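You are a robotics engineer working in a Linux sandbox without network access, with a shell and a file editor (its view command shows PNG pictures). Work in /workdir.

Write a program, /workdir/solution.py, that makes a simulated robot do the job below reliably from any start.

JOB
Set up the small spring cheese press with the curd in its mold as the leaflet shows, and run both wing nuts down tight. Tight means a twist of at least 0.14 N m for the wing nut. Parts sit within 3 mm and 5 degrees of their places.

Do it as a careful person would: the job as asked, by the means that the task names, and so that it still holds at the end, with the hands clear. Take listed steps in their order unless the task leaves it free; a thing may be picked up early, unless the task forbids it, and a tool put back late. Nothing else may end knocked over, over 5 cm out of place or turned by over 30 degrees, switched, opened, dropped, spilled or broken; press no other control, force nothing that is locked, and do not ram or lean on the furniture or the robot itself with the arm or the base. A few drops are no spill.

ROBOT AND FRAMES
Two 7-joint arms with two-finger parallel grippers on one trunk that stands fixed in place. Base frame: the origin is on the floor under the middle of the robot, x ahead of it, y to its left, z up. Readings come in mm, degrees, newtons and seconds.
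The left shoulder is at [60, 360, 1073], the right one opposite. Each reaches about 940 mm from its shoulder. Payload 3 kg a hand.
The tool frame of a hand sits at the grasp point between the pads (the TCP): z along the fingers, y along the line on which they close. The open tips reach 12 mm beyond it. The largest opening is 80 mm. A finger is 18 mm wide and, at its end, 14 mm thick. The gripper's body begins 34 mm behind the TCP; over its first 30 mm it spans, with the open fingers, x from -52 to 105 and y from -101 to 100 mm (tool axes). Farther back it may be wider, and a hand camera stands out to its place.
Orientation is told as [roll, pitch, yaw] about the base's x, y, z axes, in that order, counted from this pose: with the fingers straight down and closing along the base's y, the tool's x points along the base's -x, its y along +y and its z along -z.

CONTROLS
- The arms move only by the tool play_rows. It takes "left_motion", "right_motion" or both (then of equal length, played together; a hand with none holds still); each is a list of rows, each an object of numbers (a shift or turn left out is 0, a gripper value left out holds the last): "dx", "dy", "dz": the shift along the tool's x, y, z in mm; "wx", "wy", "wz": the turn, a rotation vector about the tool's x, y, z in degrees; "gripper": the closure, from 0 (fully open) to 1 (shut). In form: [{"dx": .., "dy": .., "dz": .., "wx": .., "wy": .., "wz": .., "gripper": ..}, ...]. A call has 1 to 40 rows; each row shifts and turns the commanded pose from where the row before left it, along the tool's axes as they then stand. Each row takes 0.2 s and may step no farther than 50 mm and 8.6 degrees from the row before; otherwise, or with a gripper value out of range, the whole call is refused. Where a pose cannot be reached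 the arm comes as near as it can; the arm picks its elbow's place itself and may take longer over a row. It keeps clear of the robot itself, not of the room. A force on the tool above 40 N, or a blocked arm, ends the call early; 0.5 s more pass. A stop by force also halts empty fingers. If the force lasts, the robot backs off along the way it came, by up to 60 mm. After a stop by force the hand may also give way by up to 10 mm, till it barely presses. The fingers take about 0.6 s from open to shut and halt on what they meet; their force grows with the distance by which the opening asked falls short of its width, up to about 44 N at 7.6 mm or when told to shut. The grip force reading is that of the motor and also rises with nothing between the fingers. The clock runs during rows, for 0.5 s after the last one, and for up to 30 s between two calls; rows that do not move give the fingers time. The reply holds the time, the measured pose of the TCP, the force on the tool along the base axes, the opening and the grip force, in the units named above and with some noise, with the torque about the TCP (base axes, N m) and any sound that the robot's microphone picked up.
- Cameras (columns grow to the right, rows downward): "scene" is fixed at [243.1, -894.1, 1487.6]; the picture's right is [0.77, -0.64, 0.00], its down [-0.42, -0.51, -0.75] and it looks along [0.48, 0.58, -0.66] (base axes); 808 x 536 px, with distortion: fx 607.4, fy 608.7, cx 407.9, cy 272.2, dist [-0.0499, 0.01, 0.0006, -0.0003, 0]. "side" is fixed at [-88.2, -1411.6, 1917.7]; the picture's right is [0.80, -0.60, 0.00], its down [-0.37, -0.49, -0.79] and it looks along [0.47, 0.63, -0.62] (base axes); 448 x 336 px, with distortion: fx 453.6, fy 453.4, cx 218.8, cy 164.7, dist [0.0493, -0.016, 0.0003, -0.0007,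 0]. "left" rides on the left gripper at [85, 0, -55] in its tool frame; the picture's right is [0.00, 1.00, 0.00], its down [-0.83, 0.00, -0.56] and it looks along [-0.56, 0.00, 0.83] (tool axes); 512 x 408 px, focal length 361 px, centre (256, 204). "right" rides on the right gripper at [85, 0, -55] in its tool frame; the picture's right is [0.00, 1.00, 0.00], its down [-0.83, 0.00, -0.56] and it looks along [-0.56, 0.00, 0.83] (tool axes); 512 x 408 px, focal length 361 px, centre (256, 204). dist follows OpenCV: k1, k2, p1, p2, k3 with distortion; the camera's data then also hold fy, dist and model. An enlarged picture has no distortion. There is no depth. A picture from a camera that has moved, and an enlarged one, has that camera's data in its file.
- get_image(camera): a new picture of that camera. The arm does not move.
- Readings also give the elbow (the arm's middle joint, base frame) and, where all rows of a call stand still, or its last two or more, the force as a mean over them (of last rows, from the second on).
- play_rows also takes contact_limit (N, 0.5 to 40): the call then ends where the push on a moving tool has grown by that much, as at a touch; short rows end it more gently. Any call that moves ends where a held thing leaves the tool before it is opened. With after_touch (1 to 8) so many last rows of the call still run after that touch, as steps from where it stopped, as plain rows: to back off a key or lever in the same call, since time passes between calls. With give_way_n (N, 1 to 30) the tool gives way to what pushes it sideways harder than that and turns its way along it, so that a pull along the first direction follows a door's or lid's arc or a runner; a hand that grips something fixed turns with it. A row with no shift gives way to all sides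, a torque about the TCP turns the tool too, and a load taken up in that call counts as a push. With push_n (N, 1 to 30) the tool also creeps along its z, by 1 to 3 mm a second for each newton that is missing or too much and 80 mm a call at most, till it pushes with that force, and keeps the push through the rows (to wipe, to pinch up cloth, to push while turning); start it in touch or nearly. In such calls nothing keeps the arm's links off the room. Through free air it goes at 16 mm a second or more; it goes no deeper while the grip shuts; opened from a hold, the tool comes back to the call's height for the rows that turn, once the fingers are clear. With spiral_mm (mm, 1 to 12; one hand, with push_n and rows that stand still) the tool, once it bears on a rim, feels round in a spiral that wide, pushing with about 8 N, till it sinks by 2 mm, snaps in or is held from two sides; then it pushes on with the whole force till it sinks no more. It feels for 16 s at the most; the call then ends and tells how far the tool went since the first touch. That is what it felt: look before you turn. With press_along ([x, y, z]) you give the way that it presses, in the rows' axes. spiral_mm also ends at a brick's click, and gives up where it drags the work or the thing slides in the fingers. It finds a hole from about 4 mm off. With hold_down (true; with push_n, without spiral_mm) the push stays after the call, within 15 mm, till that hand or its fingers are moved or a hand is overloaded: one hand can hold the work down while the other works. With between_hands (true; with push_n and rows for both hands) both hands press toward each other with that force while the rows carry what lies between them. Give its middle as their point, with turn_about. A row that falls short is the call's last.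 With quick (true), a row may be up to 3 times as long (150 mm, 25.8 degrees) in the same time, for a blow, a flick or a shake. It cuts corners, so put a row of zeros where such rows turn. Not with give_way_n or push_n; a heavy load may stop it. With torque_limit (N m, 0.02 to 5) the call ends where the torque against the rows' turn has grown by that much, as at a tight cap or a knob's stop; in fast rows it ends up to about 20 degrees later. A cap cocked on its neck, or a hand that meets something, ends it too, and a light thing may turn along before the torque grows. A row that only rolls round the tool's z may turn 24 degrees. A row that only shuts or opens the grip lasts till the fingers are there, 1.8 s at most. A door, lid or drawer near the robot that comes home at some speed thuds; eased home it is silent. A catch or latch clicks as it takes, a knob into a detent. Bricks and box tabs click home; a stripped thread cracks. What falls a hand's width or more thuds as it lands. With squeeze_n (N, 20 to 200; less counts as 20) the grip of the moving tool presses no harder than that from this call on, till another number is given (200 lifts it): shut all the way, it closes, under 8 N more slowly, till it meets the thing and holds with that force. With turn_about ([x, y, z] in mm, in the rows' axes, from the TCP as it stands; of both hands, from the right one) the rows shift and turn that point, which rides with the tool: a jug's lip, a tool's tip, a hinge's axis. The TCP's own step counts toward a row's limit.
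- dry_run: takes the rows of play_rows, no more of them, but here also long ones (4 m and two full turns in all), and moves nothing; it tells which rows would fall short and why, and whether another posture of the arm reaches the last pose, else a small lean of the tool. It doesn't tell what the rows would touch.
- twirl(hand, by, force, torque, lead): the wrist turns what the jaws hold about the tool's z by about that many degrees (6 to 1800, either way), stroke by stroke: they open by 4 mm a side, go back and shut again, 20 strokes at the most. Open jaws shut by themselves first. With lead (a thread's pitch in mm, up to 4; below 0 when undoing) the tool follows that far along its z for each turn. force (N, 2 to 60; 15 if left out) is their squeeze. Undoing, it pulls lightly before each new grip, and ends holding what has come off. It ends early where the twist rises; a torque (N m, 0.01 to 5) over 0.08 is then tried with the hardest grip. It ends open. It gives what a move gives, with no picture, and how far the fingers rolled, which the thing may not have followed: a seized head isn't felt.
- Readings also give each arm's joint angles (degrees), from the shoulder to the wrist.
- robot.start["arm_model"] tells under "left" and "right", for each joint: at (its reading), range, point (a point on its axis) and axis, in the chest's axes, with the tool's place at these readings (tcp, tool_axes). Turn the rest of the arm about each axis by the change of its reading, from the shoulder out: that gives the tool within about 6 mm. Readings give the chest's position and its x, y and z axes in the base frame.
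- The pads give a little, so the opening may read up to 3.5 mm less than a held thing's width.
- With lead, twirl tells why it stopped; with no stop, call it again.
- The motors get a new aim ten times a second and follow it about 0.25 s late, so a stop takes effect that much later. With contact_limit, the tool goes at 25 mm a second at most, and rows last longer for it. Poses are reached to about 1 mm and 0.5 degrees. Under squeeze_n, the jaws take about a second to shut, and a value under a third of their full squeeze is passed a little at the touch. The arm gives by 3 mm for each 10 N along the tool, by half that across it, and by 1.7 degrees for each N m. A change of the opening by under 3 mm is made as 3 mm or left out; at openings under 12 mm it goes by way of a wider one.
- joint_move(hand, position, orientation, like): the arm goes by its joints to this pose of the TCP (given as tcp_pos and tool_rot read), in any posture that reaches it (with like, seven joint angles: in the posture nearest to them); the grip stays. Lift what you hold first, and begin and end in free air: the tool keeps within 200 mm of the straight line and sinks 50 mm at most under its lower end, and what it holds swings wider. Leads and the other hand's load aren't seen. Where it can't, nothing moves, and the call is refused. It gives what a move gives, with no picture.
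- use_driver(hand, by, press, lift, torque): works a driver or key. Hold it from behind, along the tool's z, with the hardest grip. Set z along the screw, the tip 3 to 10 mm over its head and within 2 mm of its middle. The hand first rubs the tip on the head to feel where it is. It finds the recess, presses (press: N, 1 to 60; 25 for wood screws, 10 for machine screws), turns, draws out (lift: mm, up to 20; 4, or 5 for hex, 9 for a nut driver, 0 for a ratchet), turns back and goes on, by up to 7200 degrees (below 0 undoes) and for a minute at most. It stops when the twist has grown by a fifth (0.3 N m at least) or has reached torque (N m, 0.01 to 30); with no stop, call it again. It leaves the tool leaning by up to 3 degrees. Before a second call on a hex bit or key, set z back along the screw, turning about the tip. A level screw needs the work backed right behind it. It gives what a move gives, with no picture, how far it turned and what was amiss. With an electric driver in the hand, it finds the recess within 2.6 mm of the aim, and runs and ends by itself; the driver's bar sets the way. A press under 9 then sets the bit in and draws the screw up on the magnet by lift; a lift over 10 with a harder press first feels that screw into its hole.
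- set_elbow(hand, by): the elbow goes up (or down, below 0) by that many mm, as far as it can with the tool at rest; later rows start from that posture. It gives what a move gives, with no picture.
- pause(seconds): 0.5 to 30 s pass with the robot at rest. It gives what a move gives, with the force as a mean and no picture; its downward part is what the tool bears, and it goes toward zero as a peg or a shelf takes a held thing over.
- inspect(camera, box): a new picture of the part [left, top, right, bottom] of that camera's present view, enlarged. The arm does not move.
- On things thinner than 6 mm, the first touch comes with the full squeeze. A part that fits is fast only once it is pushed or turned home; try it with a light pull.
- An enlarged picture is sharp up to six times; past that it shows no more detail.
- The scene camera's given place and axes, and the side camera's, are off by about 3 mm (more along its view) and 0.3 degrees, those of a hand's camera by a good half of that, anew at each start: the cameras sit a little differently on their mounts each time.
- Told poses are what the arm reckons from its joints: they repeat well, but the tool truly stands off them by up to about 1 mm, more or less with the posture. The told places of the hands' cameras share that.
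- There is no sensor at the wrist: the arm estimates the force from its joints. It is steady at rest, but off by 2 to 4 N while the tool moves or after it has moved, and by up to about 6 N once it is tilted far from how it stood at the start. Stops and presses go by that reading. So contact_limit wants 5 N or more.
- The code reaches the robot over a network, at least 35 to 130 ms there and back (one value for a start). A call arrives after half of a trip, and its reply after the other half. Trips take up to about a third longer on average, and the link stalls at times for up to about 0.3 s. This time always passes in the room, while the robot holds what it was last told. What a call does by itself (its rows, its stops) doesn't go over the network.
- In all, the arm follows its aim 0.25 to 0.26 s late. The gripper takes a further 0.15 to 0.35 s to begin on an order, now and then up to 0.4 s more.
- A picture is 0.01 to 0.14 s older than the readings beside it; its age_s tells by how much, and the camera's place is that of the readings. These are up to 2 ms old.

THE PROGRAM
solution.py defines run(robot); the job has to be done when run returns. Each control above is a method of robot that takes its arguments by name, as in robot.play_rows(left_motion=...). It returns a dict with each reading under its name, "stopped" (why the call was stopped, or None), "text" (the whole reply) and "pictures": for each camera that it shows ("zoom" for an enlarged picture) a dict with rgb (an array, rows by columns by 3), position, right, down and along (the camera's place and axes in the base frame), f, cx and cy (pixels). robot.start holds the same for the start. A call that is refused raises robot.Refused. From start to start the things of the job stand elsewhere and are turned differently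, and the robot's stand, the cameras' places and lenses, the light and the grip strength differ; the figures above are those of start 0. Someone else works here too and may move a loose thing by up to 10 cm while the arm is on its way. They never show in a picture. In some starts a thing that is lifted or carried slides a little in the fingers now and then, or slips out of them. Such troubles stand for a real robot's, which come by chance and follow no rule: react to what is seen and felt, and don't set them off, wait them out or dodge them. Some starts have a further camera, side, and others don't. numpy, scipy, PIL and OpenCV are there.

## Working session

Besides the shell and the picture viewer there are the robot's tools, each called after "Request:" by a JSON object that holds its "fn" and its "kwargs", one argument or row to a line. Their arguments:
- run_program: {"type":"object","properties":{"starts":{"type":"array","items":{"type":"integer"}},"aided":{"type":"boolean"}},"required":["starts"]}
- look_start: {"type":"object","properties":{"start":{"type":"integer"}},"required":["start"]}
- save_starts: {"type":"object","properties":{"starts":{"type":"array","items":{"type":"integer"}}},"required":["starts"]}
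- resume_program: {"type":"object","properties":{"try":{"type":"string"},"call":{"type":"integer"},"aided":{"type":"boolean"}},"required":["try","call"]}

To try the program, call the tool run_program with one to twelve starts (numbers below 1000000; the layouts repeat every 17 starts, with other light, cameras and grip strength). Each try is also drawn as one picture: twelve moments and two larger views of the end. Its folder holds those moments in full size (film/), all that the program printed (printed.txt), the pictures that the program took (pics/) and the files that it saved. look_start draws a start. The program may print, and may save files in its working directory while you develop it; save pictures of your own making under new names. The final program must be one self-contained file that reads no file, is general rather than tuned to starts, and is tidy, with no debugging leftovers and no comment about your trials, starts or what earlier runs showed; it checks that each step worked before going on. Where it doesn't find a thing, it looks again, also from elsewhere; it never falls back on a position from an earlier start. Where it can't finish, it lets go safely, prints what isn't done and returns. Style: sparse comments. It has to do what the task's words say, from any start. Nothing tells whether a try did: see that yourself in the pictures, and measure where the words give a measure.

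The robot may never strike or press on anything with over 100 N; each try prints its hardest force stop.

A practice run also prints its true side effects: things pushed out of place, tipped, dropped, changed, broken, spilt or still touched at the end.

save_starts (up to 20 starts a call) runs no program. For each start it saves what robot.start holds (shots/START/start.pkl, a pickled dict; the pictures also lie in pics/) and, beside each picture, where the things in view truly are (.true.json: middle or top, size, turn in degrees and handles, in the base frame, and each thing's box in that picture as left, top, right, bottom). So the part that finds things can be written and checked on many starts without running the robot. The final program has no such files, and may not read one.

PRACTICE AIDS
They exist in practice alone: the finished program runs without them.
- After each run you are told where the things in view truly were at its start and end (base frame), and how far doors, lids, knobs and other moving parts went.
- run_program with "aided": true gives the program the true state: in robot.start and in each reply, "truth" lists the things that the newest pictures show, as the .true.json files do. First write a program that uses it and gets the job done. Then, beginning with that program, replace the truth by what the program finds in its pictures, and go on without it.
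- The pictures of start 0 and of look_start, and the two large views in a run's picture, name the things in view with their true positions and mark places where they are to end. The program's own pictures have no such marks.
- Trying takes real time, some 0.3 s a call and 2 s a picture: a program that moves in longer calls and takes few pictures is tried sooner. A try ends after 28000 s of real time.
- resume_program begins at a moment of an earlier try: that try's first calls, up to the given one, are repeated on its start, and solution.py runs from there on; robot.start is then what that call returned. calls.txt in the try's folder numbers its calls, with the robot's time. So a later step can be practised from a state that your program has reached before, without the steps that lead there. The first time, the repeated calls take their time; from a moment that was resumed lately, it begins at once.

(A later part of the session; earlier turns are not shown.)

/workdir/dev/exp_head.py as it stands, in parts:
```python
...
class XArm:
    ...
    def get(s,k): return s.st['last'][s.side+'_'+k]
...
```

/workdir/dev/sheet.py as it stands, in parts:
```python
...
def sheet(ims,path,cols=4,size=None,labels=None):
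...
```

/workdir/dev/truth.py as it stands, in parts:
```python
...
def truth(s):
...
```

View /workdir/dev/v.png

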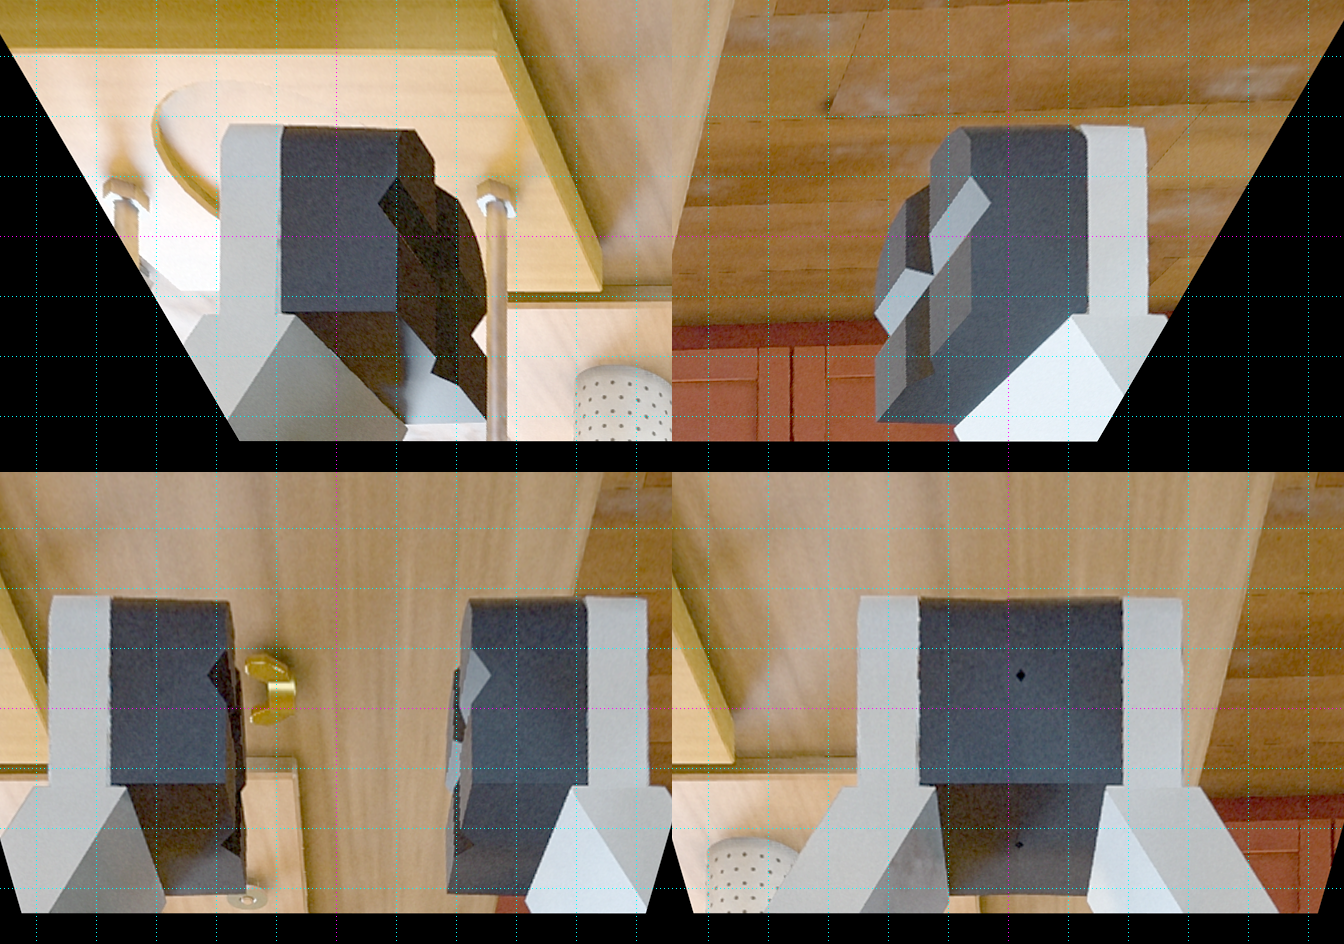

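View /workdir/dev/v2.png

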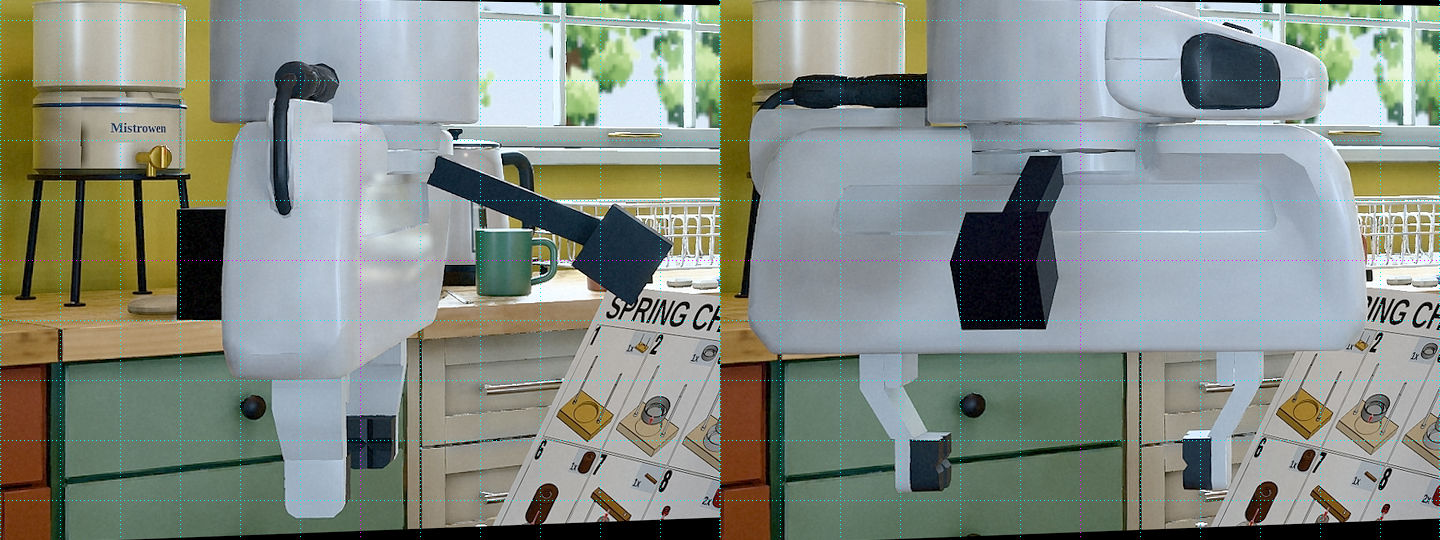

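```bash
cd /workdir; ls; ls src dev runs; wc -l src/*; cat src/a_geom.py
```

```text
dev
pics
runs
shots
solution.py
src
start0
dev:
close3.pkl
core0.py
exp_head.py
fingers.pkl
lib.py
m0.png
m1.png
m2.png
mkexp.sh
rect.py
sheet.py
t1.py
t2.py
truth.py
v.png
v2.png

runs:
002_start0
003_start1
004_start3
005_start2
006_start2
007_start14

src:
a_geom.py
b_parts.py
c_fit.py
  211 src/a_geom.py
   37 src/b_parts.py
  122 src/c_fit.py
  370 total
"""Assembles the spring cheese press and tightens its wing nuts.

Parts are found by fitting edge models to the pictures of the hand cameras.
Lengths are in mm, angles in degrees, poses are 4x4 matrices in the base frame.
"""
import itertools

import cv2
import numpy as np
from scipy.spatial.transform import Rotation

UP = np.array([0.0, 0.0, 1.0])


# ---------------------------------------------------------------- geometry

def unit(v):
    v = np.asarray(v, float)
    return v / np.maximum(np.linalg.norm(v, axis=-1, keepdims=True), 1e-9)


def length(v):
    return float(np.linalg.norm(v))


def turn(axis, angle):
    return Rotation.from_rotvec(unit(axis) * angle, degrees=True).as_matrix()


def rotvec(R):
    return Rotation.from_matrix(R).as_rotvec(degrees=True)


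def heading(angle):
    return np.array([np.cos(np.radians(angle)), np.sin(np.radians(angle)), 0.0])


def bearing(v):
    return float(np.degrees(np.arctan2(v[1], v[0])))


def wrap(angle):
    return (angle + 180.0) % 360.0 - 180.0


def between(a, b):
    return float(np.degrees(np.arccos(np.clip(unit(a) @ unit(b), -1, 1))))


def align(a, b):
    """The smallest rotation that takes direction a to b."""
    axis = np.cross(a, b)
    if length(axis) < 1e-6:
        axis = np.cross(a, [1.0, 0.01, 0.0])
    return turn(axis, between(a, b))


def pose(position=(0, 0, 0), R=None):
    T = np.eye(4)
    T[:3, 3] = position
    if R is not None:
        T[:3, :3] = R
    return T


def inverse(T):
    return pose(-T[:3, :3].T @ T[:3, 3], T[:3, :3].T)


def apply(T, points):
    return np.asarray(points, float) @ T[:3, :3].T + T[:3, 3]


def shifted(T, by):
    return pose(T[:3, 3] + by, T[:3, :3])


def rotated(T, R, about):
    return pose(about + R @ (T[:3, 3] - about), R @ T[:3, :3])


def lean(T):
    return between(T[:3, 2], UP)


def tool_axes(yaw, tilt=0.0):
    """Fingers down; a positive tilt raises the camera's side."""
    return turn(UP, yaw) @ np.diag([-1.0, 1.0, -1.0]) @ turn([0, 1, 0], tilt)


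class Block:
    """A convex polygon, drawn out along one of the axes."""

    def __init__(self, polygon, low, high, axis=2):
        polygon = np.array(polygon, float)
        self.faces = [np.insert(polygon, axis, level, axis=1) for level in (low, high)]
        sides = np.roll(polygon, -1, 0) - polygon
        normals = unit(np.c_[sides[:, 1], -sides[:, 0]])
        normals *= np.sign(((polygon - polygon.mean(0)) * normals).sum(1))[:, None]
        way = np.eye(3)[axis]
        self.normals = np.vstack([np.insert(normals, axis, 0, axis=1), way, -way])
        self.levels = np.r_[(normals * polygon).sum(1), high, -low]

    @classmethod
    def box(cls, x, y, z):
        return cls([(x[0], y[0]), (x[1], y[0]), (x[1], y[1]), (x[0], y[1])], *z)

    def lines(self):
        return [pair for face in self.faces for pair in zip(face, np.roll(face, -1, 0))]

    def hull(self):
        return np.vstack(self.faces)

    def distance(self, points):
        out = points @ self.normals.T - self.levels
        return np.linalg.norm(np.maximum(out, 0), axis=-1) + np.minimum(out.max(-1), 0)

    def hides(self, points, rays, margin):
        gap = self.levels + margin - points @ self.normals.T
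        rate = rays @ self.normals.T
        t = gap / np.where(np.abs(rate) < 1e-9, 1e-9, rate)
        enter = np.where(rate <= -1e-9, t, 0).max(1)
        leave = np.where(rate > -1e-9, t, np.inf).min(1)
        return leave > np.maximum(enter, 0)


class Tube:
    """An upright hollow cylinder."""

    def __init__(self, inner, outer, low, high, x=0.0, outline=True):
        self.inner, self.outer, self.low, self.high = inner, outer, low, high
        self.x, self.outline = x, outline

    def hull(self):
        return np.vstack([ring(self.outer, z, self.x, count=24)[0] for z in (self.low, self.high)])

    def distance(self, points):
        r = np.hypot(points[..., 0] - self.x, points[..., 1])
        across = np.maximum(r - self.outer, self.inner - r if self.inner else -np.inf)
        along = np.maximum(points[..., 2] - self.high, self.low - points[..., 2])
        outside = np.hypot(np.maximum(across, 0), np.maximum(along, 0))
        return outside + np.minimum(np.maximum(across, along), 0)

    def hides(self, points, rays, margin):
        x, y, z = points[:, 0] - self.x, points[:, 1], points[:, 2]
        rise = np.where(np.abs(rays[:, 2]) < 1e-9, 1e-9, rays[:, 2])
        ends = np.sort([(self.low - margin - z) / rise, (self.high + margin - z) / rise], axis=0)
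        a = np.maximum(rays[:, 0] ** 2 + rays[:, 1] ** 2, 1e-12)
        middle = -(x * rays[:, 0] + y * rays[:, 1]) / a

        def half(radius):
            return np.sqrt(np.maximum(middle ** 2 - (x * x + y * y - radius ** 2) / a, 0))

        outer = half(self.outer + margin)
        inner = half(self.inner - margin) if self.inner else 0.0
        enter, leave = np.maximum(ends[0], 0), ends[1]
        first = np.minimum(leave, middle - inner) > np.maximum(enter, middle - outer)
        second = np.minimum(leave, middle + outer) > np.maximum(enter, middle + inner)
        return first | second


def ring(radius, z, x=0.0, count=48):
    a = (np.arange(count) + 0.5) * 2 * np.pi / count
    zero = np.zeros(count)
    return (np.c_[x + radius * np.cos(a), radius * np.sin(a), zero + z],
            np.c_[-np.sin(a), np.cos(a), zero])


def segment(a, b, step):
    a, b = np.asarray(a, float), np.asarray(b, float)
    count = max(1, int(round(length(b - a) / step)))
    t = (np.arange(count)[:, None] + 0.5) / count
    return a + t * (b - a), np.tile(unit(b - a), (count, 1))


class Shape:
    """Solids that hide and collide, and the edges that show in a picture."""

    def __init__(self, solids, rings=(), lines=(), step=1.5, round_=True):
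        self.solids, self.step, self.round = solids, step, round_
        pieces = [ring(*r, count=max(12, int(2 * np.pi * r[0] / step))) for r in rings]
        pieces += [segment(a, b, step) for a, b in lines]
        self.points = np.vstack([p[0] for p in pieces] or [np.zeros((0, 3))])
        self.tangents = np.vstack([p[1] for p in pieces] or [np.zeros((0, 3))])
        self.hull = np.vstack([s.hull() for s in solids])
        self.height = self.hull[:, 2].max()
        self.middle = np.array([0, 0, (self.hull[:, 2].min() + self.height) / 2])
        self.radius = np.linalg.norm(self.hull - self.middle, axis=1).max()

    def distance(self, points):
        return np.min([s.distance(points) for s in self.solids], axis=0)

    def hides(self, points, eye, margin):
        rays = unit(eye - points)
        return np.any([s.hides(points, rays, margin) for s in self.solids], axis=0)

    def edges(self, eye):
        """Points and tangents of the edges that are seen from the eye."""
        pieces = [(self.points, self.tangents)]
        for s in self.solids:
            if isinstance(s, Tube) and s.outline:
                way = eye[:2] - [s.x, 0]
                if length(way) > 1.5 * s.outer:
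                    spread = np.degrees(np.arccos(s.outer / length(way)))
                    for side in (-1, 1):
                        foot = s.outer * heading(bearing(way) + side * spread) + [s.x, 0, 0]
                        steep = length(way) / length(eye - foot)
                        pieces.append(segment(foot + s.low * UP, foot + s.high * UP, self.step / steep))
        points, tangents = (np.vstack(p) for p in zip(*pieces))
        seen = ~self.hides(points, eye, -0.12)
        return points[seen], tangents[seen]
```

```bash
cd /workdir; cat src/b_parts.py src/c_fit.py; cat dev/exp_head.py dev/lib.py dev/truth.py dev/mkexp.sh
```

```text
# ---------------------------------------------------------------- the parts

def mirrored(polygon):
    return [(-a, b) for a, b in polygon]


def rectangle(x, y, z):
    return Block.box((-x, x), (-y, y), (z - 1, z)).lines()[4:]


ROD_X, ROD_TOP, SLAB, RECESS = 75.0, 159.5, 20.0, 16.0
WING = [(8.2, 2), (12.9, 3.3), (19.25, 12), (18.3, 18.5), (16.8, 20.3), (14.5, 20.6), (12, 19.6), (7.1, 11)]
WINGS = [Block(w, -2.1, 2.1, axis=1) for w in (WING, mirrored(WING))]

SHAPES = {
    'base': Shape([Block.box((-100, 100), (-62, 62), (0, RECESS)), Tube(48.8, 62, RECESS, SLAB - 1, outline=False)]
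                  + [Tube(0, 4, SLAB + 6, ROD_TOP - 1, x) for x in (-ROD_X, ROD_X)],
                  rings=[(49, SLAB - 1), (50, SLAB), (48.8, RECESS), (3.1, ROD_TOP, -ROD_X), (3.1, ROD_TOP, ROD_X)],
                  lines=rectangle(99.5, 61.5, SLAB) + rectangle(100, 62, 0.5), step=4, round_=False),
    'dish': Shape([Tube(46, 48, 0, 22), Tube(0, 47, 0, 2, outline=False), Tube(30, 33, 2, 9, outline=False)],
                  rings=[(48, 22), (46, 22), (48, 0), (33, 10.5), (31.8, 10.5), (30, 9)], step=4),
    'mold': Shape([Tube(25.9, 29.25, 0, 60)], rings=[(29.25, 60), (26.2, 60), (29.25, 0)], step=2.5),
    'curd': Shape([Tube(0, 24.75, 2, 40)], rings=[(23.5, 42), (24.3, 1)], step=2.5),
    'follower': Shape([Tube(0, 25.35, 1, 11), Tube(0, 8, 12, 30)],
                      rings=[(25.35, 10.8), (24.4, 12), (25.35, 1), (6, 32), (8, 12)], step=2),
    'pusher': Shape([Tube(8.85, 23.5, 0, 30)], rings=[(23.5, 30), (23.5, 0), (8.85, 28.5), (10.35, 30)], step=2),
    'bar': Shape([Block.box((-96, 96), (-16, 16), (0, 13))], rings=[(r, z, x) for r, z in ((5, 13.2), (5.6, 14)) for x in (-ROD_X, ROD_X)],
                 lines=rectangle(95, 15, 14) + rectangle(96, 16, 13) + rectangle(96, 16, 1), step=2.5, round_=False),
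    'cup': Shape([Tube(9.1, 12.5, 0, 10), Tube(10.15, 12.5, 10, 11, outline=False), Tube(4.7, 12, 0, 2, outline=False)],
                 rings=[(12.5, 11), (12.5, 0), (10.15, 11), (9.1, 10), (4.7, 2)], step=1.2),
    'spring': Shape([Tube(6.3, 8.3, 1, 27)], rings=[(8.3, 27), (6.3, 27), (8.3, 1), (6.3, 1)], step=1.2),
    'washer': Shape([Tube(4.5, 12.5, 0, 2.5)], rings=[(12.5, 2.5), (12.5, 0), (4.95, 2.5)], step=1.2),
    'nut': Shape([Tube(4.2, 8.4, 0, 11)] + WINGS, rings=[(8.4, 0), (8.4, 11), (5, 11), (5, 0)],
                 lines=[line for w in WINGS for i, line in enumerate(w.lines()) if i % 8 < 7], step=1.2, round_=False),
}


# ---------------------------------------------------------------- edge fitting

class View:
    """A picture with its camera; covers are the shapes that stand in its way."""

    def __init__(self, rgb, camera, f, centre, covers=()):
        self.rgb, self.camera, self.f, self.centre = rgb, camera, f, np.array(centre, float)
        self.eye = camera[:3, 3]
        self.covers = list(covers)
        self.size = np.array(rgb.shape[1::-1])
        light = np.log(rgb.astype(np.float32) + 14.0)
        mix = np.float32([[0.35, 0.5, 0.15], [1.6, -1.6, 0], [0.4, 0.4, -0.8]])
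        self.tones = light @ mix.T
        self.slopes = {}

    def depth(self, points):
        return (points - self.eye) @ self.camera[:3, 2]

    def project(self, points):
        q = (points - self.eye) @ self.camera[:3, :3]
        return self.centre + self.f * q[..., :2] / np.maximum(q[..., 2:], 1.0)

    def inside(self, pixels, border=2):
        return ((pixels >= border) & (pixels <= self.size - 1 - border)).all(-1)

    def on_level(self, pixels, z):
        q = (np.asarray(pixels, float) - self.centre) / self.f
        rays = np.concatenate([q, np.ones_like(q[..., :1])], -1) @ self.camera[:3, :3].T
        return self.eye + rays * (z - self.eye[2]) / rays[..., 2:]

    def covered(self, points, margin=0.7):
        hidden = np.zeros(len(points), bool)
        for shape, T in self.covers:
            back = inverse(T)
            hidden |= shape.hides(apply(back, points), apply(back, self.eye), margin)
        return hidden

    def slope(self, blur):
        """Colour gradients at a blur in pixels, in units of a just clear edge."""
        level = int(round(2 * np.log2(max(blur, 1.0))))
        if level not in self.slopes:
            blur = 2 ** (level / 2)
            smooth = cv2.GaussianBlur(self.tones, (0, 0), blur)
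            gx, gy = (cv2.Sobel(smooth, cv2.CV_32F, dx, 1 - dx, scale=blur / 3.2) for dx in (1, 0))
            usual = np.median(np.sqrt((gx[::4, ::4] ** 2 + gy[::4, ::4] ** 2).sum(-1)))
            clear = np.float32(0.03 + 1.5 * usual)
            self.slopes[level] = gx / clear, gy / clear
        return self.slopes[level]

    def outline(self, shape, T):
        """Edge points of a shape in the room and in the picture, with their normals there."""
        points, tangents = shape.edges(apply(inverse(T), self.eye))
        points, tangents = apply(T, points), tangents @ T[:3, :3].T
        pixels = self.project(points)
        keep = self.inside(pixels) & ~self.covered(points)
        points, pixels = points[keep], pixels[keep]
        along = unit(self.project(points + 0.1 * tangents[keep]) - pixels)
        return points, pixels, np.c_[-along[:, 1], along[:, 0]]


def sample(image, pixels):
    pixels = pixels.astype(np.float32)
    return cv2.remap(image, pixels[..., 0], pixels[..., 1], cv2.INTER_LINEAR, borderMode=cv2.BORDER_REPLICATE)


def nearby_edges(view, pixels, normals, scale, reach):
    """Offsets in mm and strengths of the picture's edges across each model point."""
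    steps = np.linspace(-reach, reach, 31)
    line = pixels[:, None] + normals[:, None] * (steps * scale[:, None])[..., None]
    gx, gy = (sample(g, line) for g in view.slope(max(0.12, reach / 9) * np.median(scale)))
    nx, ny = normals[:, 0, None, None], normals[:, 1, None, None]
    across = np.linalg.norm(gx * nx + gy * ny, axis=-1)
    along = np.linalg.norm(gy * nx - gx * ny, axis=-1)
    left, mid, right = across[:, :-2], across[:, 1:-1], across[:, 2:]
    peak = (mid >= left) & (mid > right)
    offsets = steps[1:-1] + np.where(peak, (right - left) / (2 * (2 * mid - left - right) + 1e-9), 0) * reach / 15
    power = mid ** 2
    return offsets, peak * power / (power + 1.0 + 6.0 * along[:, 1:-1] ** 2)


def fit(shape, start, views, scales=(2.0, 1.0, 0.5, 0.25), loose=(10, 10, 10, 20, 20, 20), slack=0.6):
    """Draws a shape's edges onto those of the pictures. Gives its pose and a score from 0 to 1.

    loose says how far the pose may stray from start, slack how far off each camera may stand.
    """
    T, count = start, len(views)
    spread = np.r_[loose[:3], np.radians(loose[3:]), np.full(2 * count, slack if count > 1 else 1e-3)]
    moved = np.zeros(6 + 2 * count)
    score = 0.0
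    for sigma in scales:
        middle = apply(T, shape.middle)
        rows, offsets, strengths = [], [], []
        for i, view in enumerate(views):
            points, pixels, normals = view.outline(shape, T)
            if len(points) < 8:
                continue
            scale = view.f / view.depth(points)
            slant = -((pixels - view.centre) * normals).sum(1) / view.f
            way = np.c_[normals, slant] @ view.camera[:3, :3].T
            J = np.zeros((len(points), len(moved)))
            J[:, :3], J[:, 3:6], J[:, 6 + 2 * i:8 + 2 * i] = way, np.cross(points - middle, way), normals
            pixels = pixels + moved[6 + 2 * i:8 + 2 * i] * scale[:, None]
            found = nearby_edges(view, pixels, normals, scale, 3.5 * sigma)
            rows.append(J), offsets.append(found[0]), strengths.append(found[1])
        if not rows:
            return T, 0.0
        J, offsets, strengths = np.vstack(rows), np.vstack(offsets), np.vstack(strengths)
        every = np.arange(len(J))
        step = np.zeros(len(moved))
        for width in np.array([1.3, 1.1, 1.0, 0.9, 0.8, 0.7]) * sigma:
            votes = strengths * np.exp(-0.5 * ((offsets - (J @ step)[:, None]) / width) ** 2)
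            best = votes.argmax(1)
            weight = votes[every, best] / (1.5 * sigma) ** 2
            step = np.linalg.solve((J.T * weight) @ J + np.diag(spread ** -2),
                                   J.T @ (weight * offsets[every, best]) - moved / spread ** 2)
        score = float((strengths * np.exp(-0.5 * ((offsets - (J @ step)[:, None]) / sigma) ** 2)).max(1).mean())
        moved += step
        T = shifted(rotated(T, Rotation.from_rotvec(step[3:6]).as_matrix(), middle), step[:3])
    fit.last = (J, offsets, strengths, step, moved)
    return T, score
import time,pickle
LOG=open('log.txt','w')
def log(*a): print(*a,file=LOG,flush=True)
def mkview(c,covers=()):
    cam=pose(c['position'],Rotation.from_matrix(np.c_[c['right'],c['down'],c['along']]).as_matrix())
    return View(c['rgb'],cam,c['f'],(c['cx']-0.5,c['cy']-0.5),covers)
R0=np.diag([-1.,1,-1])
class XArm:
    def __init__(s,robot,side,st): s.r=robot; s.side=side; s.st=st; s.C=s.T
    def get(s,k): return s.st['last'][s.side+'_'+k]
    @property
    def T(s): return pose(s.get('tcp_pos'),Rotation.from_euler('xyz',s.get('tool_rot'),degrees=True).as_matrix()@R0)
    def rows(s,B,step,ang):
        A=s.C; s.C=B; w=rotvec(A[:3,:3].T@B[:3,:3]); d=B[:3,3]-A[:3,3]
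        n=max(1,int(np.ceil(max(length(d)/step,length(w)/ang)))); out=[];Rc=A[:3,:3]
        for i in range(n):
            e=Rc.T@d/n
            out.append(dict(zip(('dx','dy','dz','wx','wy','wz'),map(float,np.r_[e,w/n]))))
            Rc=Rc@Rotation.from_rotvec(w/n,degrees=True).as_matrix()
        return out
    def say(s,tag):
        r=s.st['last']
        extra=[l for l in r['text'].split('\n') if not l.startswith(('time','left','right','chest','truth'))]
        log(tag,s.side,s.get('tcp_pos'),s.get('tool_rot'),'F',s.get('wrist_force'),'M',s.get('moment'),'w',s.get('grip_width'),s.get('gripper_force'),'t',r['time'],r['stopped'] or '',extra or '')
    def play(s,rows,tag='play',**k):
        for i in range(0,len(rows),40):
            r=s.r.play_rows(**{s.side+'_motion':rows[i:i+40]},**k); s.st['last']=r
            if r['stopped']: break
        if r['stopped'] or 'push_n' in k: s.C=s.T
        s.say(tag); return r
    def go(s,p,R=None,step=30,ang=8,**k):
        B=pose(p,s.C[:3,:3] if R is None else R)
        return s.play(s.rows(B,step,ang),'go %s'%np.round(p,1),**k)
    def grip(s,w,**k): return s.play([dict(gripper=float(np.clip(1-w/80,0,1)))],'grip %s'%w,**k)
    def pause(s,t=0.5): s.st['last']=s.r.pause(seconds=t); s.say('pause')
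    def pic(s): return s.r.get_image(camera=s.side)['pictures'][s.side]
    def zoom(s,P,rad):
        T=s.T; cam=T@pose([85,0,-55],np.array([[0,1,0],[-0.8275,0,-0.5614],[-0.5614,0,0.8275]]).T)
        q=apply(inverse(cam),P); u=np.array([256,204])+361*q[:2]/q[2]
        h=min(203,max(34,rad*361/q[2])); w=h*512/408
        u=np.clip(u,[w,h],[512-w,408-h])
        return s.r.inspect(camera=s.side,box=[int(round(x)) for x in (u[0]-w,u[1]-h,u[0]+w,u[1]+h)])['pictures']['zoom']
def viewpose(P,yaw,tilt,dist):
    R=tool_axes(yaw,tilt); cam=np.array(P,float)-R@np.array([-0.5614,0,0.8275])*dist
    return cam-R@np.array([85,0,-55.]),R
def scenezoom(robot,P,half=68):
    v=mkview(robot.start['pictures']['scene']) if 'scene' in robot.start['pictures'] else mkview(robot.get_image(camera='scene')['pictures']['scene'])
    u=v.project(np.array(P,float))
    return robot.inspect(camera='scene',box=[int(u[0]-half),int(u[1]-half*.66),int(u[0]+half),int(u[1]+half*.66)])['pictures']['zoom']
import glob,sys,pickle
sys.path.insert(0,'/workdir/dev')
for _f in sorted(glob.glob('/workdir/src/[a-y]_*.py')): exec(compile(open(_f).read(),_f,'exec'))
from sheet import sheet
def mkview(c,covers=()):
    cam=pose(c['position'],Rotation.from_matrix(np.c_[c['right'],c['down'],c['along']]).as_matrix())
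    return View(c['rgb'],cam,c['f'],(c['cx']-0.5,c['cy']-0.5),covers)
def overlay(v,items,shift=(0,0),k=1):
    im=v.rgb[...,::-1].copy()
    if k!=1: im=cv2.resize(im,None,fx=k,fy=k,interpolation=cv2.INTER_CUBIC)
    for shape,T in items:
        P,u,n=v.outline(shape,T)
        if not len(P): continue
        u=u+np.array(shift)*(v.f/v.depth(P))[:,None]
        for a in (u+0.5)*k-0.5: cv2.circle(im,(int(a[0]*16),int(a[1]*16)),16,(0,255,0),-1,cv2.LINE_AA,4)
    return im
import json
def truth(s):
    things={}
    for c in ['scene','side','left','right']:
        try: d=json.load(open(f'/workdir/shots/{s}/pics/000_{c}.true.json'))
        except: continue
        for t in d['things']:
            things[(t['name'],tuple(t['centre']))]=t
    return [things[k] for k in sorted(things)]
cat /workdir/src/[a-c]_*.py /workdir/dev/exp_head.py - > /workdir/solution.py
```

View /workdir/start0/pics/000_scene.png

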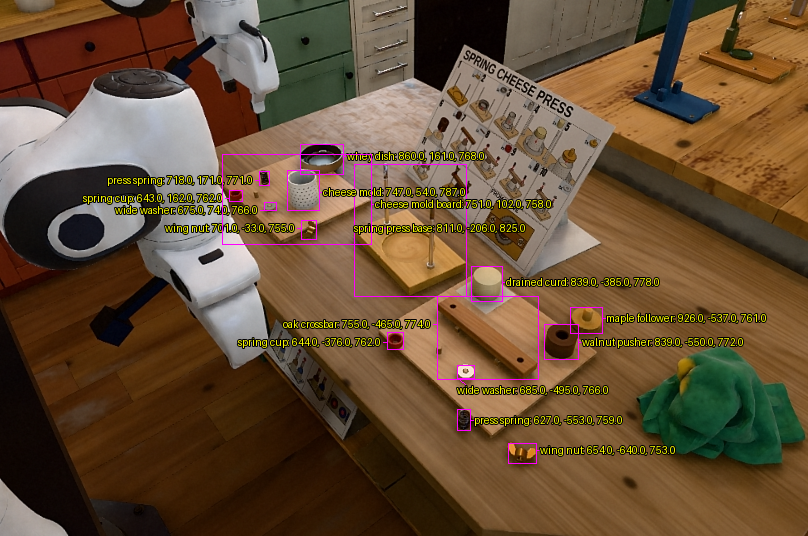

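```bash
cd /workdir; python3 -c "
import sys; sys.path.insert(0,'dev')
from truth import truth
for t in truth(0): print({k:v for k,v in t.items() if k not in('box',)})
print()
for s in range(17):
    print(s, '; '.join('%s %s %s'%(t['name'][:14],[round(x) for x in t['centre']],('T%d'%t['tilt'] if t.get('tilt') else '')) for t in truth(s) if any(k in t['name'] for k in ('nut','cup','spring','washer'))))
"; python3 - <<'E'
import pickle
d=pickle.load(open('/workdir/shots/0/start.pkl','rb'))
print(d.keys()); print(d['arm_model'])
E
```

```text
{'name': 'cheese mold', 'centre': [747.0, 54.0, 787.0], 'size': [59.0, 58.0, 60.0], 'yaw': 94.0, 'tilt': 0, 'foot_top_z': [757.0, 817.0]}
{'name': 'cheese mold board', 'centre': [751.0, 102.0, 758.0], 'size': [260.0, 220.0, 26.0], 'yaw': -91.0, 'tilt': 0, 'foot_top_z': [745.0, 771.0]}
{'name': 'drained curd', 'centre': [839.0, -385.0, 778.0], 'size': [50.0, 50.0, 42.0], 'yaw': -90.0, 'tilt': 0, 'foot_top_z': [757.0, 799.0]}
{'name': 'maple follower', 'centre': [926.0, -537.0, 761.0], 'size': [51.0, 50.0, 32.0], 'yaw': 36.0, 'tilt': 0, 'foot_top_z': [745.0, 777.0]}
{'name': 'oak crossbar', 'centre': [755.0, -465.0, 774.0], 'size': [192.0, 32.0, 14.0], 'yaw': -90.0, 'tilt': 0, 'foot_top_z': [767.0, 781.0]}
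{'name': 'press spring', 'centre': [627.0, -553.0, 759.0], 'size': [17.0, 17.0, 28.0], 'yaw': -134.0, 'tilt': 0, 'foot_top_z': [745.0, 773.0]}
{'name': 'press spring', 'centre': [718.0, 171.0, 771.0], 'size': [17.0, 17.0, 28.0], 'yaw': -9.0, 'tilt': 0, 'foot_top_z': [757.0, 785.0]}
{'name': 'spring cup', 'centre': [643.0, 162.0, 762.0], 'size': [25.0, 25.0, 11.0], 'yaw': -107.0, 'tilt': 0, 'foot_top_z': [757.0, 768.0]}
{'name': 'spring cup', 'centre': [644.0, -376.0, 762.0], 'size': [25.0, 25.0, 11.0], 'yaw': 163.0, 'tilt': 0, 'foot_top_z': [757.0, 768.0]}
{'name': 'spring press base', 'centre': [811.0, -206.0, 825.0], 'size': [200.0, 124.0, 160.0], 'yaw': -97.0, 'tilt': 0, 'foot_top_z': [745.0, 904.0]}
{'name': 'walnut pusher', 'centre': [839.0, -550.0, 772.0], 'size': [47.0, 47.0, 30.0], 'yaw': -90.0, 'tilt': 0, 'foot_top_z': [757.0, 787.0]}
{'name': 'whey dish', 'centre': [860.0, 161.0, 768.0], 'size': [96.0, 96.0, 22.0], 'yaw': 178.0, 'tilt': 0, 'foot_top_z': [757.0, 779.0]}
{'name': 'wide washer', 'centre': [675.0, 74.0, 766.0], 'size': [25.0, 25.0, 2.0], 'yaw': -91.0, 'tilt': 0, 'foot_top_z': [765.0, 767.0]}
{'name': 'wide washer', 'centre': [685.0, -495.0, 766.0], 'size': [25.0, 25.0, 2.0], 'yaw': -90.0, 'tilt': 0, 'foot_top_z': [765.0, 767.0]}
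{'name': 'wing nut', 'centre': [654.0, -640.0, 753.0], 'size': [39.0, 17.0, 21.0], 'yaw': 124.0, 'tilt': 90, 'foot_top_z': [745.0, 762.0]}
{'name': 'wing nut', 'centre': [701.0, -33.0, 755.0], 'size': [39.0, 17.0, 21.0], 'yaw': -156.0, 'tilt': 80, 'foot_top_z': [737.0, 772.0]}

0 press spring [627, -553, 759] ; press spring [718, 171, 771] ; spring cup [643, 162, 762] ; spring cup [644, -376, 762] ; spring press b [811, -206, 825] ; walnut pusher [839, -550, 772] ; wide washer [675, 74, 766] ; wide washer [685, -495, 766] ; wing nut [654, -640, 753] T90; wing nut [701, -33, 755] T80
1 press spring [633, 224, 759] ; press spring [653, -388, 771] ; spring cup [623, 125, 750] ; spring cup [670, -310, 762] ; spring press b [797, -119, 825] ; walnut pusher [915, -484, 760] ; wide washer [685, -445, 766] ; wide washer [685, 105, 766] ; wing nut [629, -553, 753] T90; wing nut [751, 10, 765] T90
2 press spring [626, -416, 759] ; press spring [629, 197, 759] ; spring cup [688, 175, 762] ; spring cup [707, -397, 762] ; spring press b [864, -122, 825] ; walnut pusher [931, -421, 760] ; wide washer [685, -495, 766] ; wide washer [699, 74, 766] ; wing nut [666, -78, 753] T90; wing nut [702, -624, 753] T90
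3 press spring [655, -419, 771] ; press spring [741, 70, 771] ; spring cup [685, -375, 762] ; spring cup [706, 234, 757] T90; spring press b [814, -200, 825] ; walnut pusher [923, -520, 760] ; wide washer [685, -495, 766] ; wide washer [685, 55, 766] ; wing nut [673, -625, 753] T90; wing nut [694, -78, 753] T90
4 press spring [634, 62, 753] T90; press spring [691, -414, 771] ; spring cup [686, 194, 762] ; spring cup [793, -617, 757] T90; spring press b [779, -197, 825] ; walnut pusher [934, -460, 760] ; wide washer [687, 55, 766] ; wide washer [690, -505, 766] ; wing nut [640, -17, 754] T97; wing nut [646, -546, 765] T90
5 press spring [662, 138, 771] ; press spring [670, -624, 759] ; spring cup [638, 76, 756] T31; spring cup [685, -375, 762] ; spring press b [816, -192, 825] ; walnut pusher [931, -485, 760] ; wide washer [685, -495, 766] ; wide washer [685, 55, 766] ; wing nut [723, -14, 765] T90; wing nut [749, -610, 753] T90
6 press spring [714, -585, 771] ; press spring [886, 164, 759] ; spring cup [627, 88, 750] ; spring cup [685, -375, 762] ; spring press b [850, -209, 825] ; walnut pusher [819, -512, 772] ; wide washer [685, -495, 766] ; wide washer [685, 55, 766] ; wing nut [622, -609, 753] T90; wing nut [680, -233, 753] T90
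7 press spring [646, 205, 771] ; press spring [679, -523, 771] ; spring cup [658, -321, 762] ; spring cup [690, 193, 762] ; spring press b [734, -189, 825] ; walnut pusher [926, -419, 760] ; wide washer [633, 126, 766] ; wide washer [685, -445, 766] ; wing nut [631, -444, 755] T89; wing nut [679, 49, 765] T90
8 press spring [705, 114, 771] ; press spring [726, -615, 759] ; spring cup [702, -388, 762] ; spring cup [899, 88, 750] ; spring press b [797, -173, 825] ; walnut pusher [894, -553, 767] T23; wide washer [685, -495, 766] ; wide washer [685, 55, 766] ; wing nut [632, -618, 753] T90; wing nut [653, -29, 765] T90
9 press spring [649, -629, 759] ; press spring [723, 199, 771] ; spring cup [639, 206, 756] T33; spring cup [645, -394, 762] ; spring press b [829, -213, 825] ; walnut pusher [923, -539, 760] ; wide washer [685, -495, 766] ; wide washer [685, 55, 766] ; wing nut [625, -561, 753] T90; wing nut [750, -45, 765] T90
10 press spring [730, -617, 759] ; press spring [896, 132, 759] ; spring cup [623, 136, 750] ; spring cup [708, -374, 762] ; spring press b [795, -231, 825] ; walnut pusher [929, -437, 760] ; wide washer [685, -495, 766] ; wide washer [685, 55, 766] ; wing nut [641, -581, 765] T90; wing nut [685, -57, 753] T90
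11 press spring [623, 188, 759] ; press spring [712, -397, 771] ; spring cup [708, -326, 762] ; spring cup [883, 233, 756] T32; spring press b [812, -172, 825] ; walnut pusher [919, -475, 760] ; wide washer [685, -445, 766] ; wide washer [685, 105, 766] ; wing nut [727, -10, 752] T124; wing nut [734, -563, 752] T124
12 press spring [685, -407, 771] ; press spring [896, 115, 759] ; spring cup [647, -338, 762] ; spring cup [842, 119, 762] ; spring press b [812, -203, 825] ; walnut pusher [938, -416, 760] ; wide washer [685, 105, 766] ; wide washer [688, -455, 766] ; wing nut [637, -509, 755] T77; wing nut [714, 6, 765] T90
13 press spring [621, -524, 759] ; press spring [695, 211, 771] ; spring cup [633, 119, 750] ; spring cup [641, -387, 762] ; spring press b [840, -191, 825] ; walnut pusher [926, -481, 760] ; wide washer [685, -495, 766] ; wide washer [685, 55, 766] ; wing nut [673, -91, 753] T90; wing nut [678, -624, 753] T90
14 press spring [630, 260, 759] ; press spring [683, -558, 759] ; spring cup [658, 168, 762] ; spring cup [705, -347, 762] ; spring press b [797, -135, 825] ; walnut pusher [910, -482, 760] ; wide washer [685, -445, 766] ; wide washer [685, 105, 766] ; wing nut [620, -385, 755] ; wing nut [696, 51, 765] T90
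15 press spring [616, -554, 753] T90; press spring [753, 140, 771] ; spring cup [658, -382, 762] ; spring cup [753, 198, 762] ; spring press b [818, -199, 825] ; walnut pusher [819, -484, 772] ; wide washer [685, -495, 766] ; wide washer [689, 55, 766] ; wing nut [631, -612, 753] T90; wing nut [652, -124, 753] T90
16 press spring [630, -408, 759] ; press spring [651, 214, 771] ; spring cup [640, 149, 756] T35; spring cup [808, -525, 762] ; spring press b [823, -140, 825] ; walnut pusher [869, -511, 772] ; wide washer [685, -445, 766] ; wide washer [685, 105, 766] ; wing nut [650, -493, 764] T124; wing nut [667, -7, 754] T84
dict_keys(['stopped', 'text', 'time', 'left_tcp_pos', 'left_tool_rot', 'left_wrist_force', 'left_moment', 'left_grip_width', 'left_gripper_force', 'left_joint angles', 'left_elbow', 'right_tcp_pos', 'right_tool_rot', 'right_wrist_force', 'right_moment', 'right_grip_width', 'right_gripper_force', 'right_joint angles', 'right_elbow', 'chest position', 'chest axes', 'pictures', 'arm_model'])
{'left': {'at': [29.31, 23.79, 6.61, 87.02, -2.99, 69.3, 36.01], 'range': [[-164.0, 164.0], [-99.0, 99.0], [-164.0, 164.0], [6.0, 174.0], [-164.0, 164.0], [-33.0, 179.0], [-209.0, 119.0]], 'point': [[60.0, 360.0, 0.0], [60.0, 360.0, 0.0], [171.1, 297.6, 289.2], [231.9, 252.6, 256.1], [547.0, 25.6, 197.8], [547.0, 25.6, 197.8], [618.1, -26.5, 90.9]], 'axis': [[0.0, 0.0, -1.0], [0.4896, 0.872, 0.0], [-0.3517, 0.1975, -0.915], [0.5782, 0.8146, -0.0464], [-0.7535, 0.5549, 0.3525], [0.5937, 0.8047, 0.0024], [-0.0022, -0.0013, 1.0]], 'slides': [False, False, False, False, False, False, False], 'tcp': [618.3, -26.4, -9.1], 'tool_axes': [[-1.0, 0.0072, -0.0022], [0.0071, 1.0, 0.0013], [0.0022, 0.0013, -1.0]]}, 'right': {'at': [5.27, -39.77, -15.61, 164.57, -12.16, 54.74, 0.18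], 'range': [[-164.0, 164.0], [-99.0, 99.0], [-164.0, 164.0], [6.0, 174.0], [-164.0, 164.0], [-33.0, 179.0], [-209.0, 119.0]], 'point': [[60.0, -360.0, 0.0], [60.0, -360.0, 0.0], [-141.3, -378.6, 242.9], [-78.4, -395.1, 293.7], [281.8, -410.9, 138.0], [281.8, -410.9, 138.0], [369.8, -410.6, 31.0]], 'axis': [[0.0, 0.0, 1.0], [-0.0918, 0.9958, 0.0], [-0.637, -0.0587, 0.7686], [0.1176, 0.978, 0.1721], [0.8167, 0.0034, -0.5771], [-0.0041, 1.0, 0.0001], [0.0003, 0.0001, -1.0]], 'slides': [False, False, False, False, False, False, False], 'tcp': [369.9, -410.6, -69.0], 'tool_axes': [[-1.0, -0.0009, -0.0003], [-0.0009, 1.0, 0.0001], [0.0003, 0.0001, -1.0]]}}
```

```bash
cd /workdir; cat dev/sheet.py dev/rect.py; python3 - <<'E'
import sys; sys.path.insert(0,'dev')
from lib import *
d=pickle.load(open('dev/fingers.pkl','rb'))
print([(w,p['rgb'].shape,p['f'],p['cx'],p['cy']) for w,T,p in d])
sheet([p['rgb'][...,::-1] for w,T,p in d][:6],'dev/v.png',3,(512,408),[str(w) for w,T,p in d][:6])
E
```

```text
import cv2,numpy as np
def sheet(ims,path,cols=4,size=None,labels=None):
    size=size or (ims[0].shape[1],ims[0].shape[0])
    t=[]
    for i,im in enumerate(ims):
        im=cv2.resize(np.ascontiguousarray(im),size,interpolation=cv2.INTER_AREA)
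        if labels: cv2.putText(im,str(labels[i]),(3,14),0,0.5,(0,255,255),1)
        t.append(im)
    while len(t)%cols: t.append(np.zeros_like(t[0]))
    cv2.imwrite(path,np.vstack([np.hstack(t[i:i+cols]) for i in range(0,len(t),cols)]))
import numpy as np,cv2
def proj(c,P):
    d=np.asarray(P,float)-c['position']; z=d@c['along']
    return np.stack([c['cx']+c['f']*(d@c['right'])/z,c['cy']+c['f']*(d@c['down'])/z],-1)
def rect(c,O,ex,ey,half,px=20,grid=5):
    g=np.arange(-half*px,half*px)/px
    P=np.array(O,float)+g[None,:,None]*np.array(ex,float)-g[:,None,None]*np.array(ey,float)
    u=proj(c,P).astype(np.float32)
    im=cv2.remap(c['rgb'][...,::-1].copy(),u[...,0],u[...,1],cv2.INTER_CUBIC)
    im=np.clip((im/255.)**0.7*255,0,255).astype(np.uint8)
    if grid:
      for k in range(-(half//grid)*grid,half+1,grid):
        i=int((k+half)*px)
        im[::4,min(i,im.shape[1]-1)]=(255,255,0) if k else (255,0,255); im[min(i,im.shape[0]-1),::4]=(255,255,0) if k else (255,0,255)
    return im
[(80.1, (408, 512, 3), 863.7, 612.5, -80.1), (80.1, (408, 512, 3), 863.7, -100.5, -80.1), (50.1, (408, 512, 3), 863.7, 552.7, -80.1), (50.1, (408, 512, 3), 863.7, -40.7, -80.1), (20.1, (408, 512, 3), 732.8, 256.0, -6.1), (8.1, (408, 512, 3), 732.8, 256.0, -6.1), (0.0, (408, 512, 3), 732.8, 256.0, -6.1)]
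```

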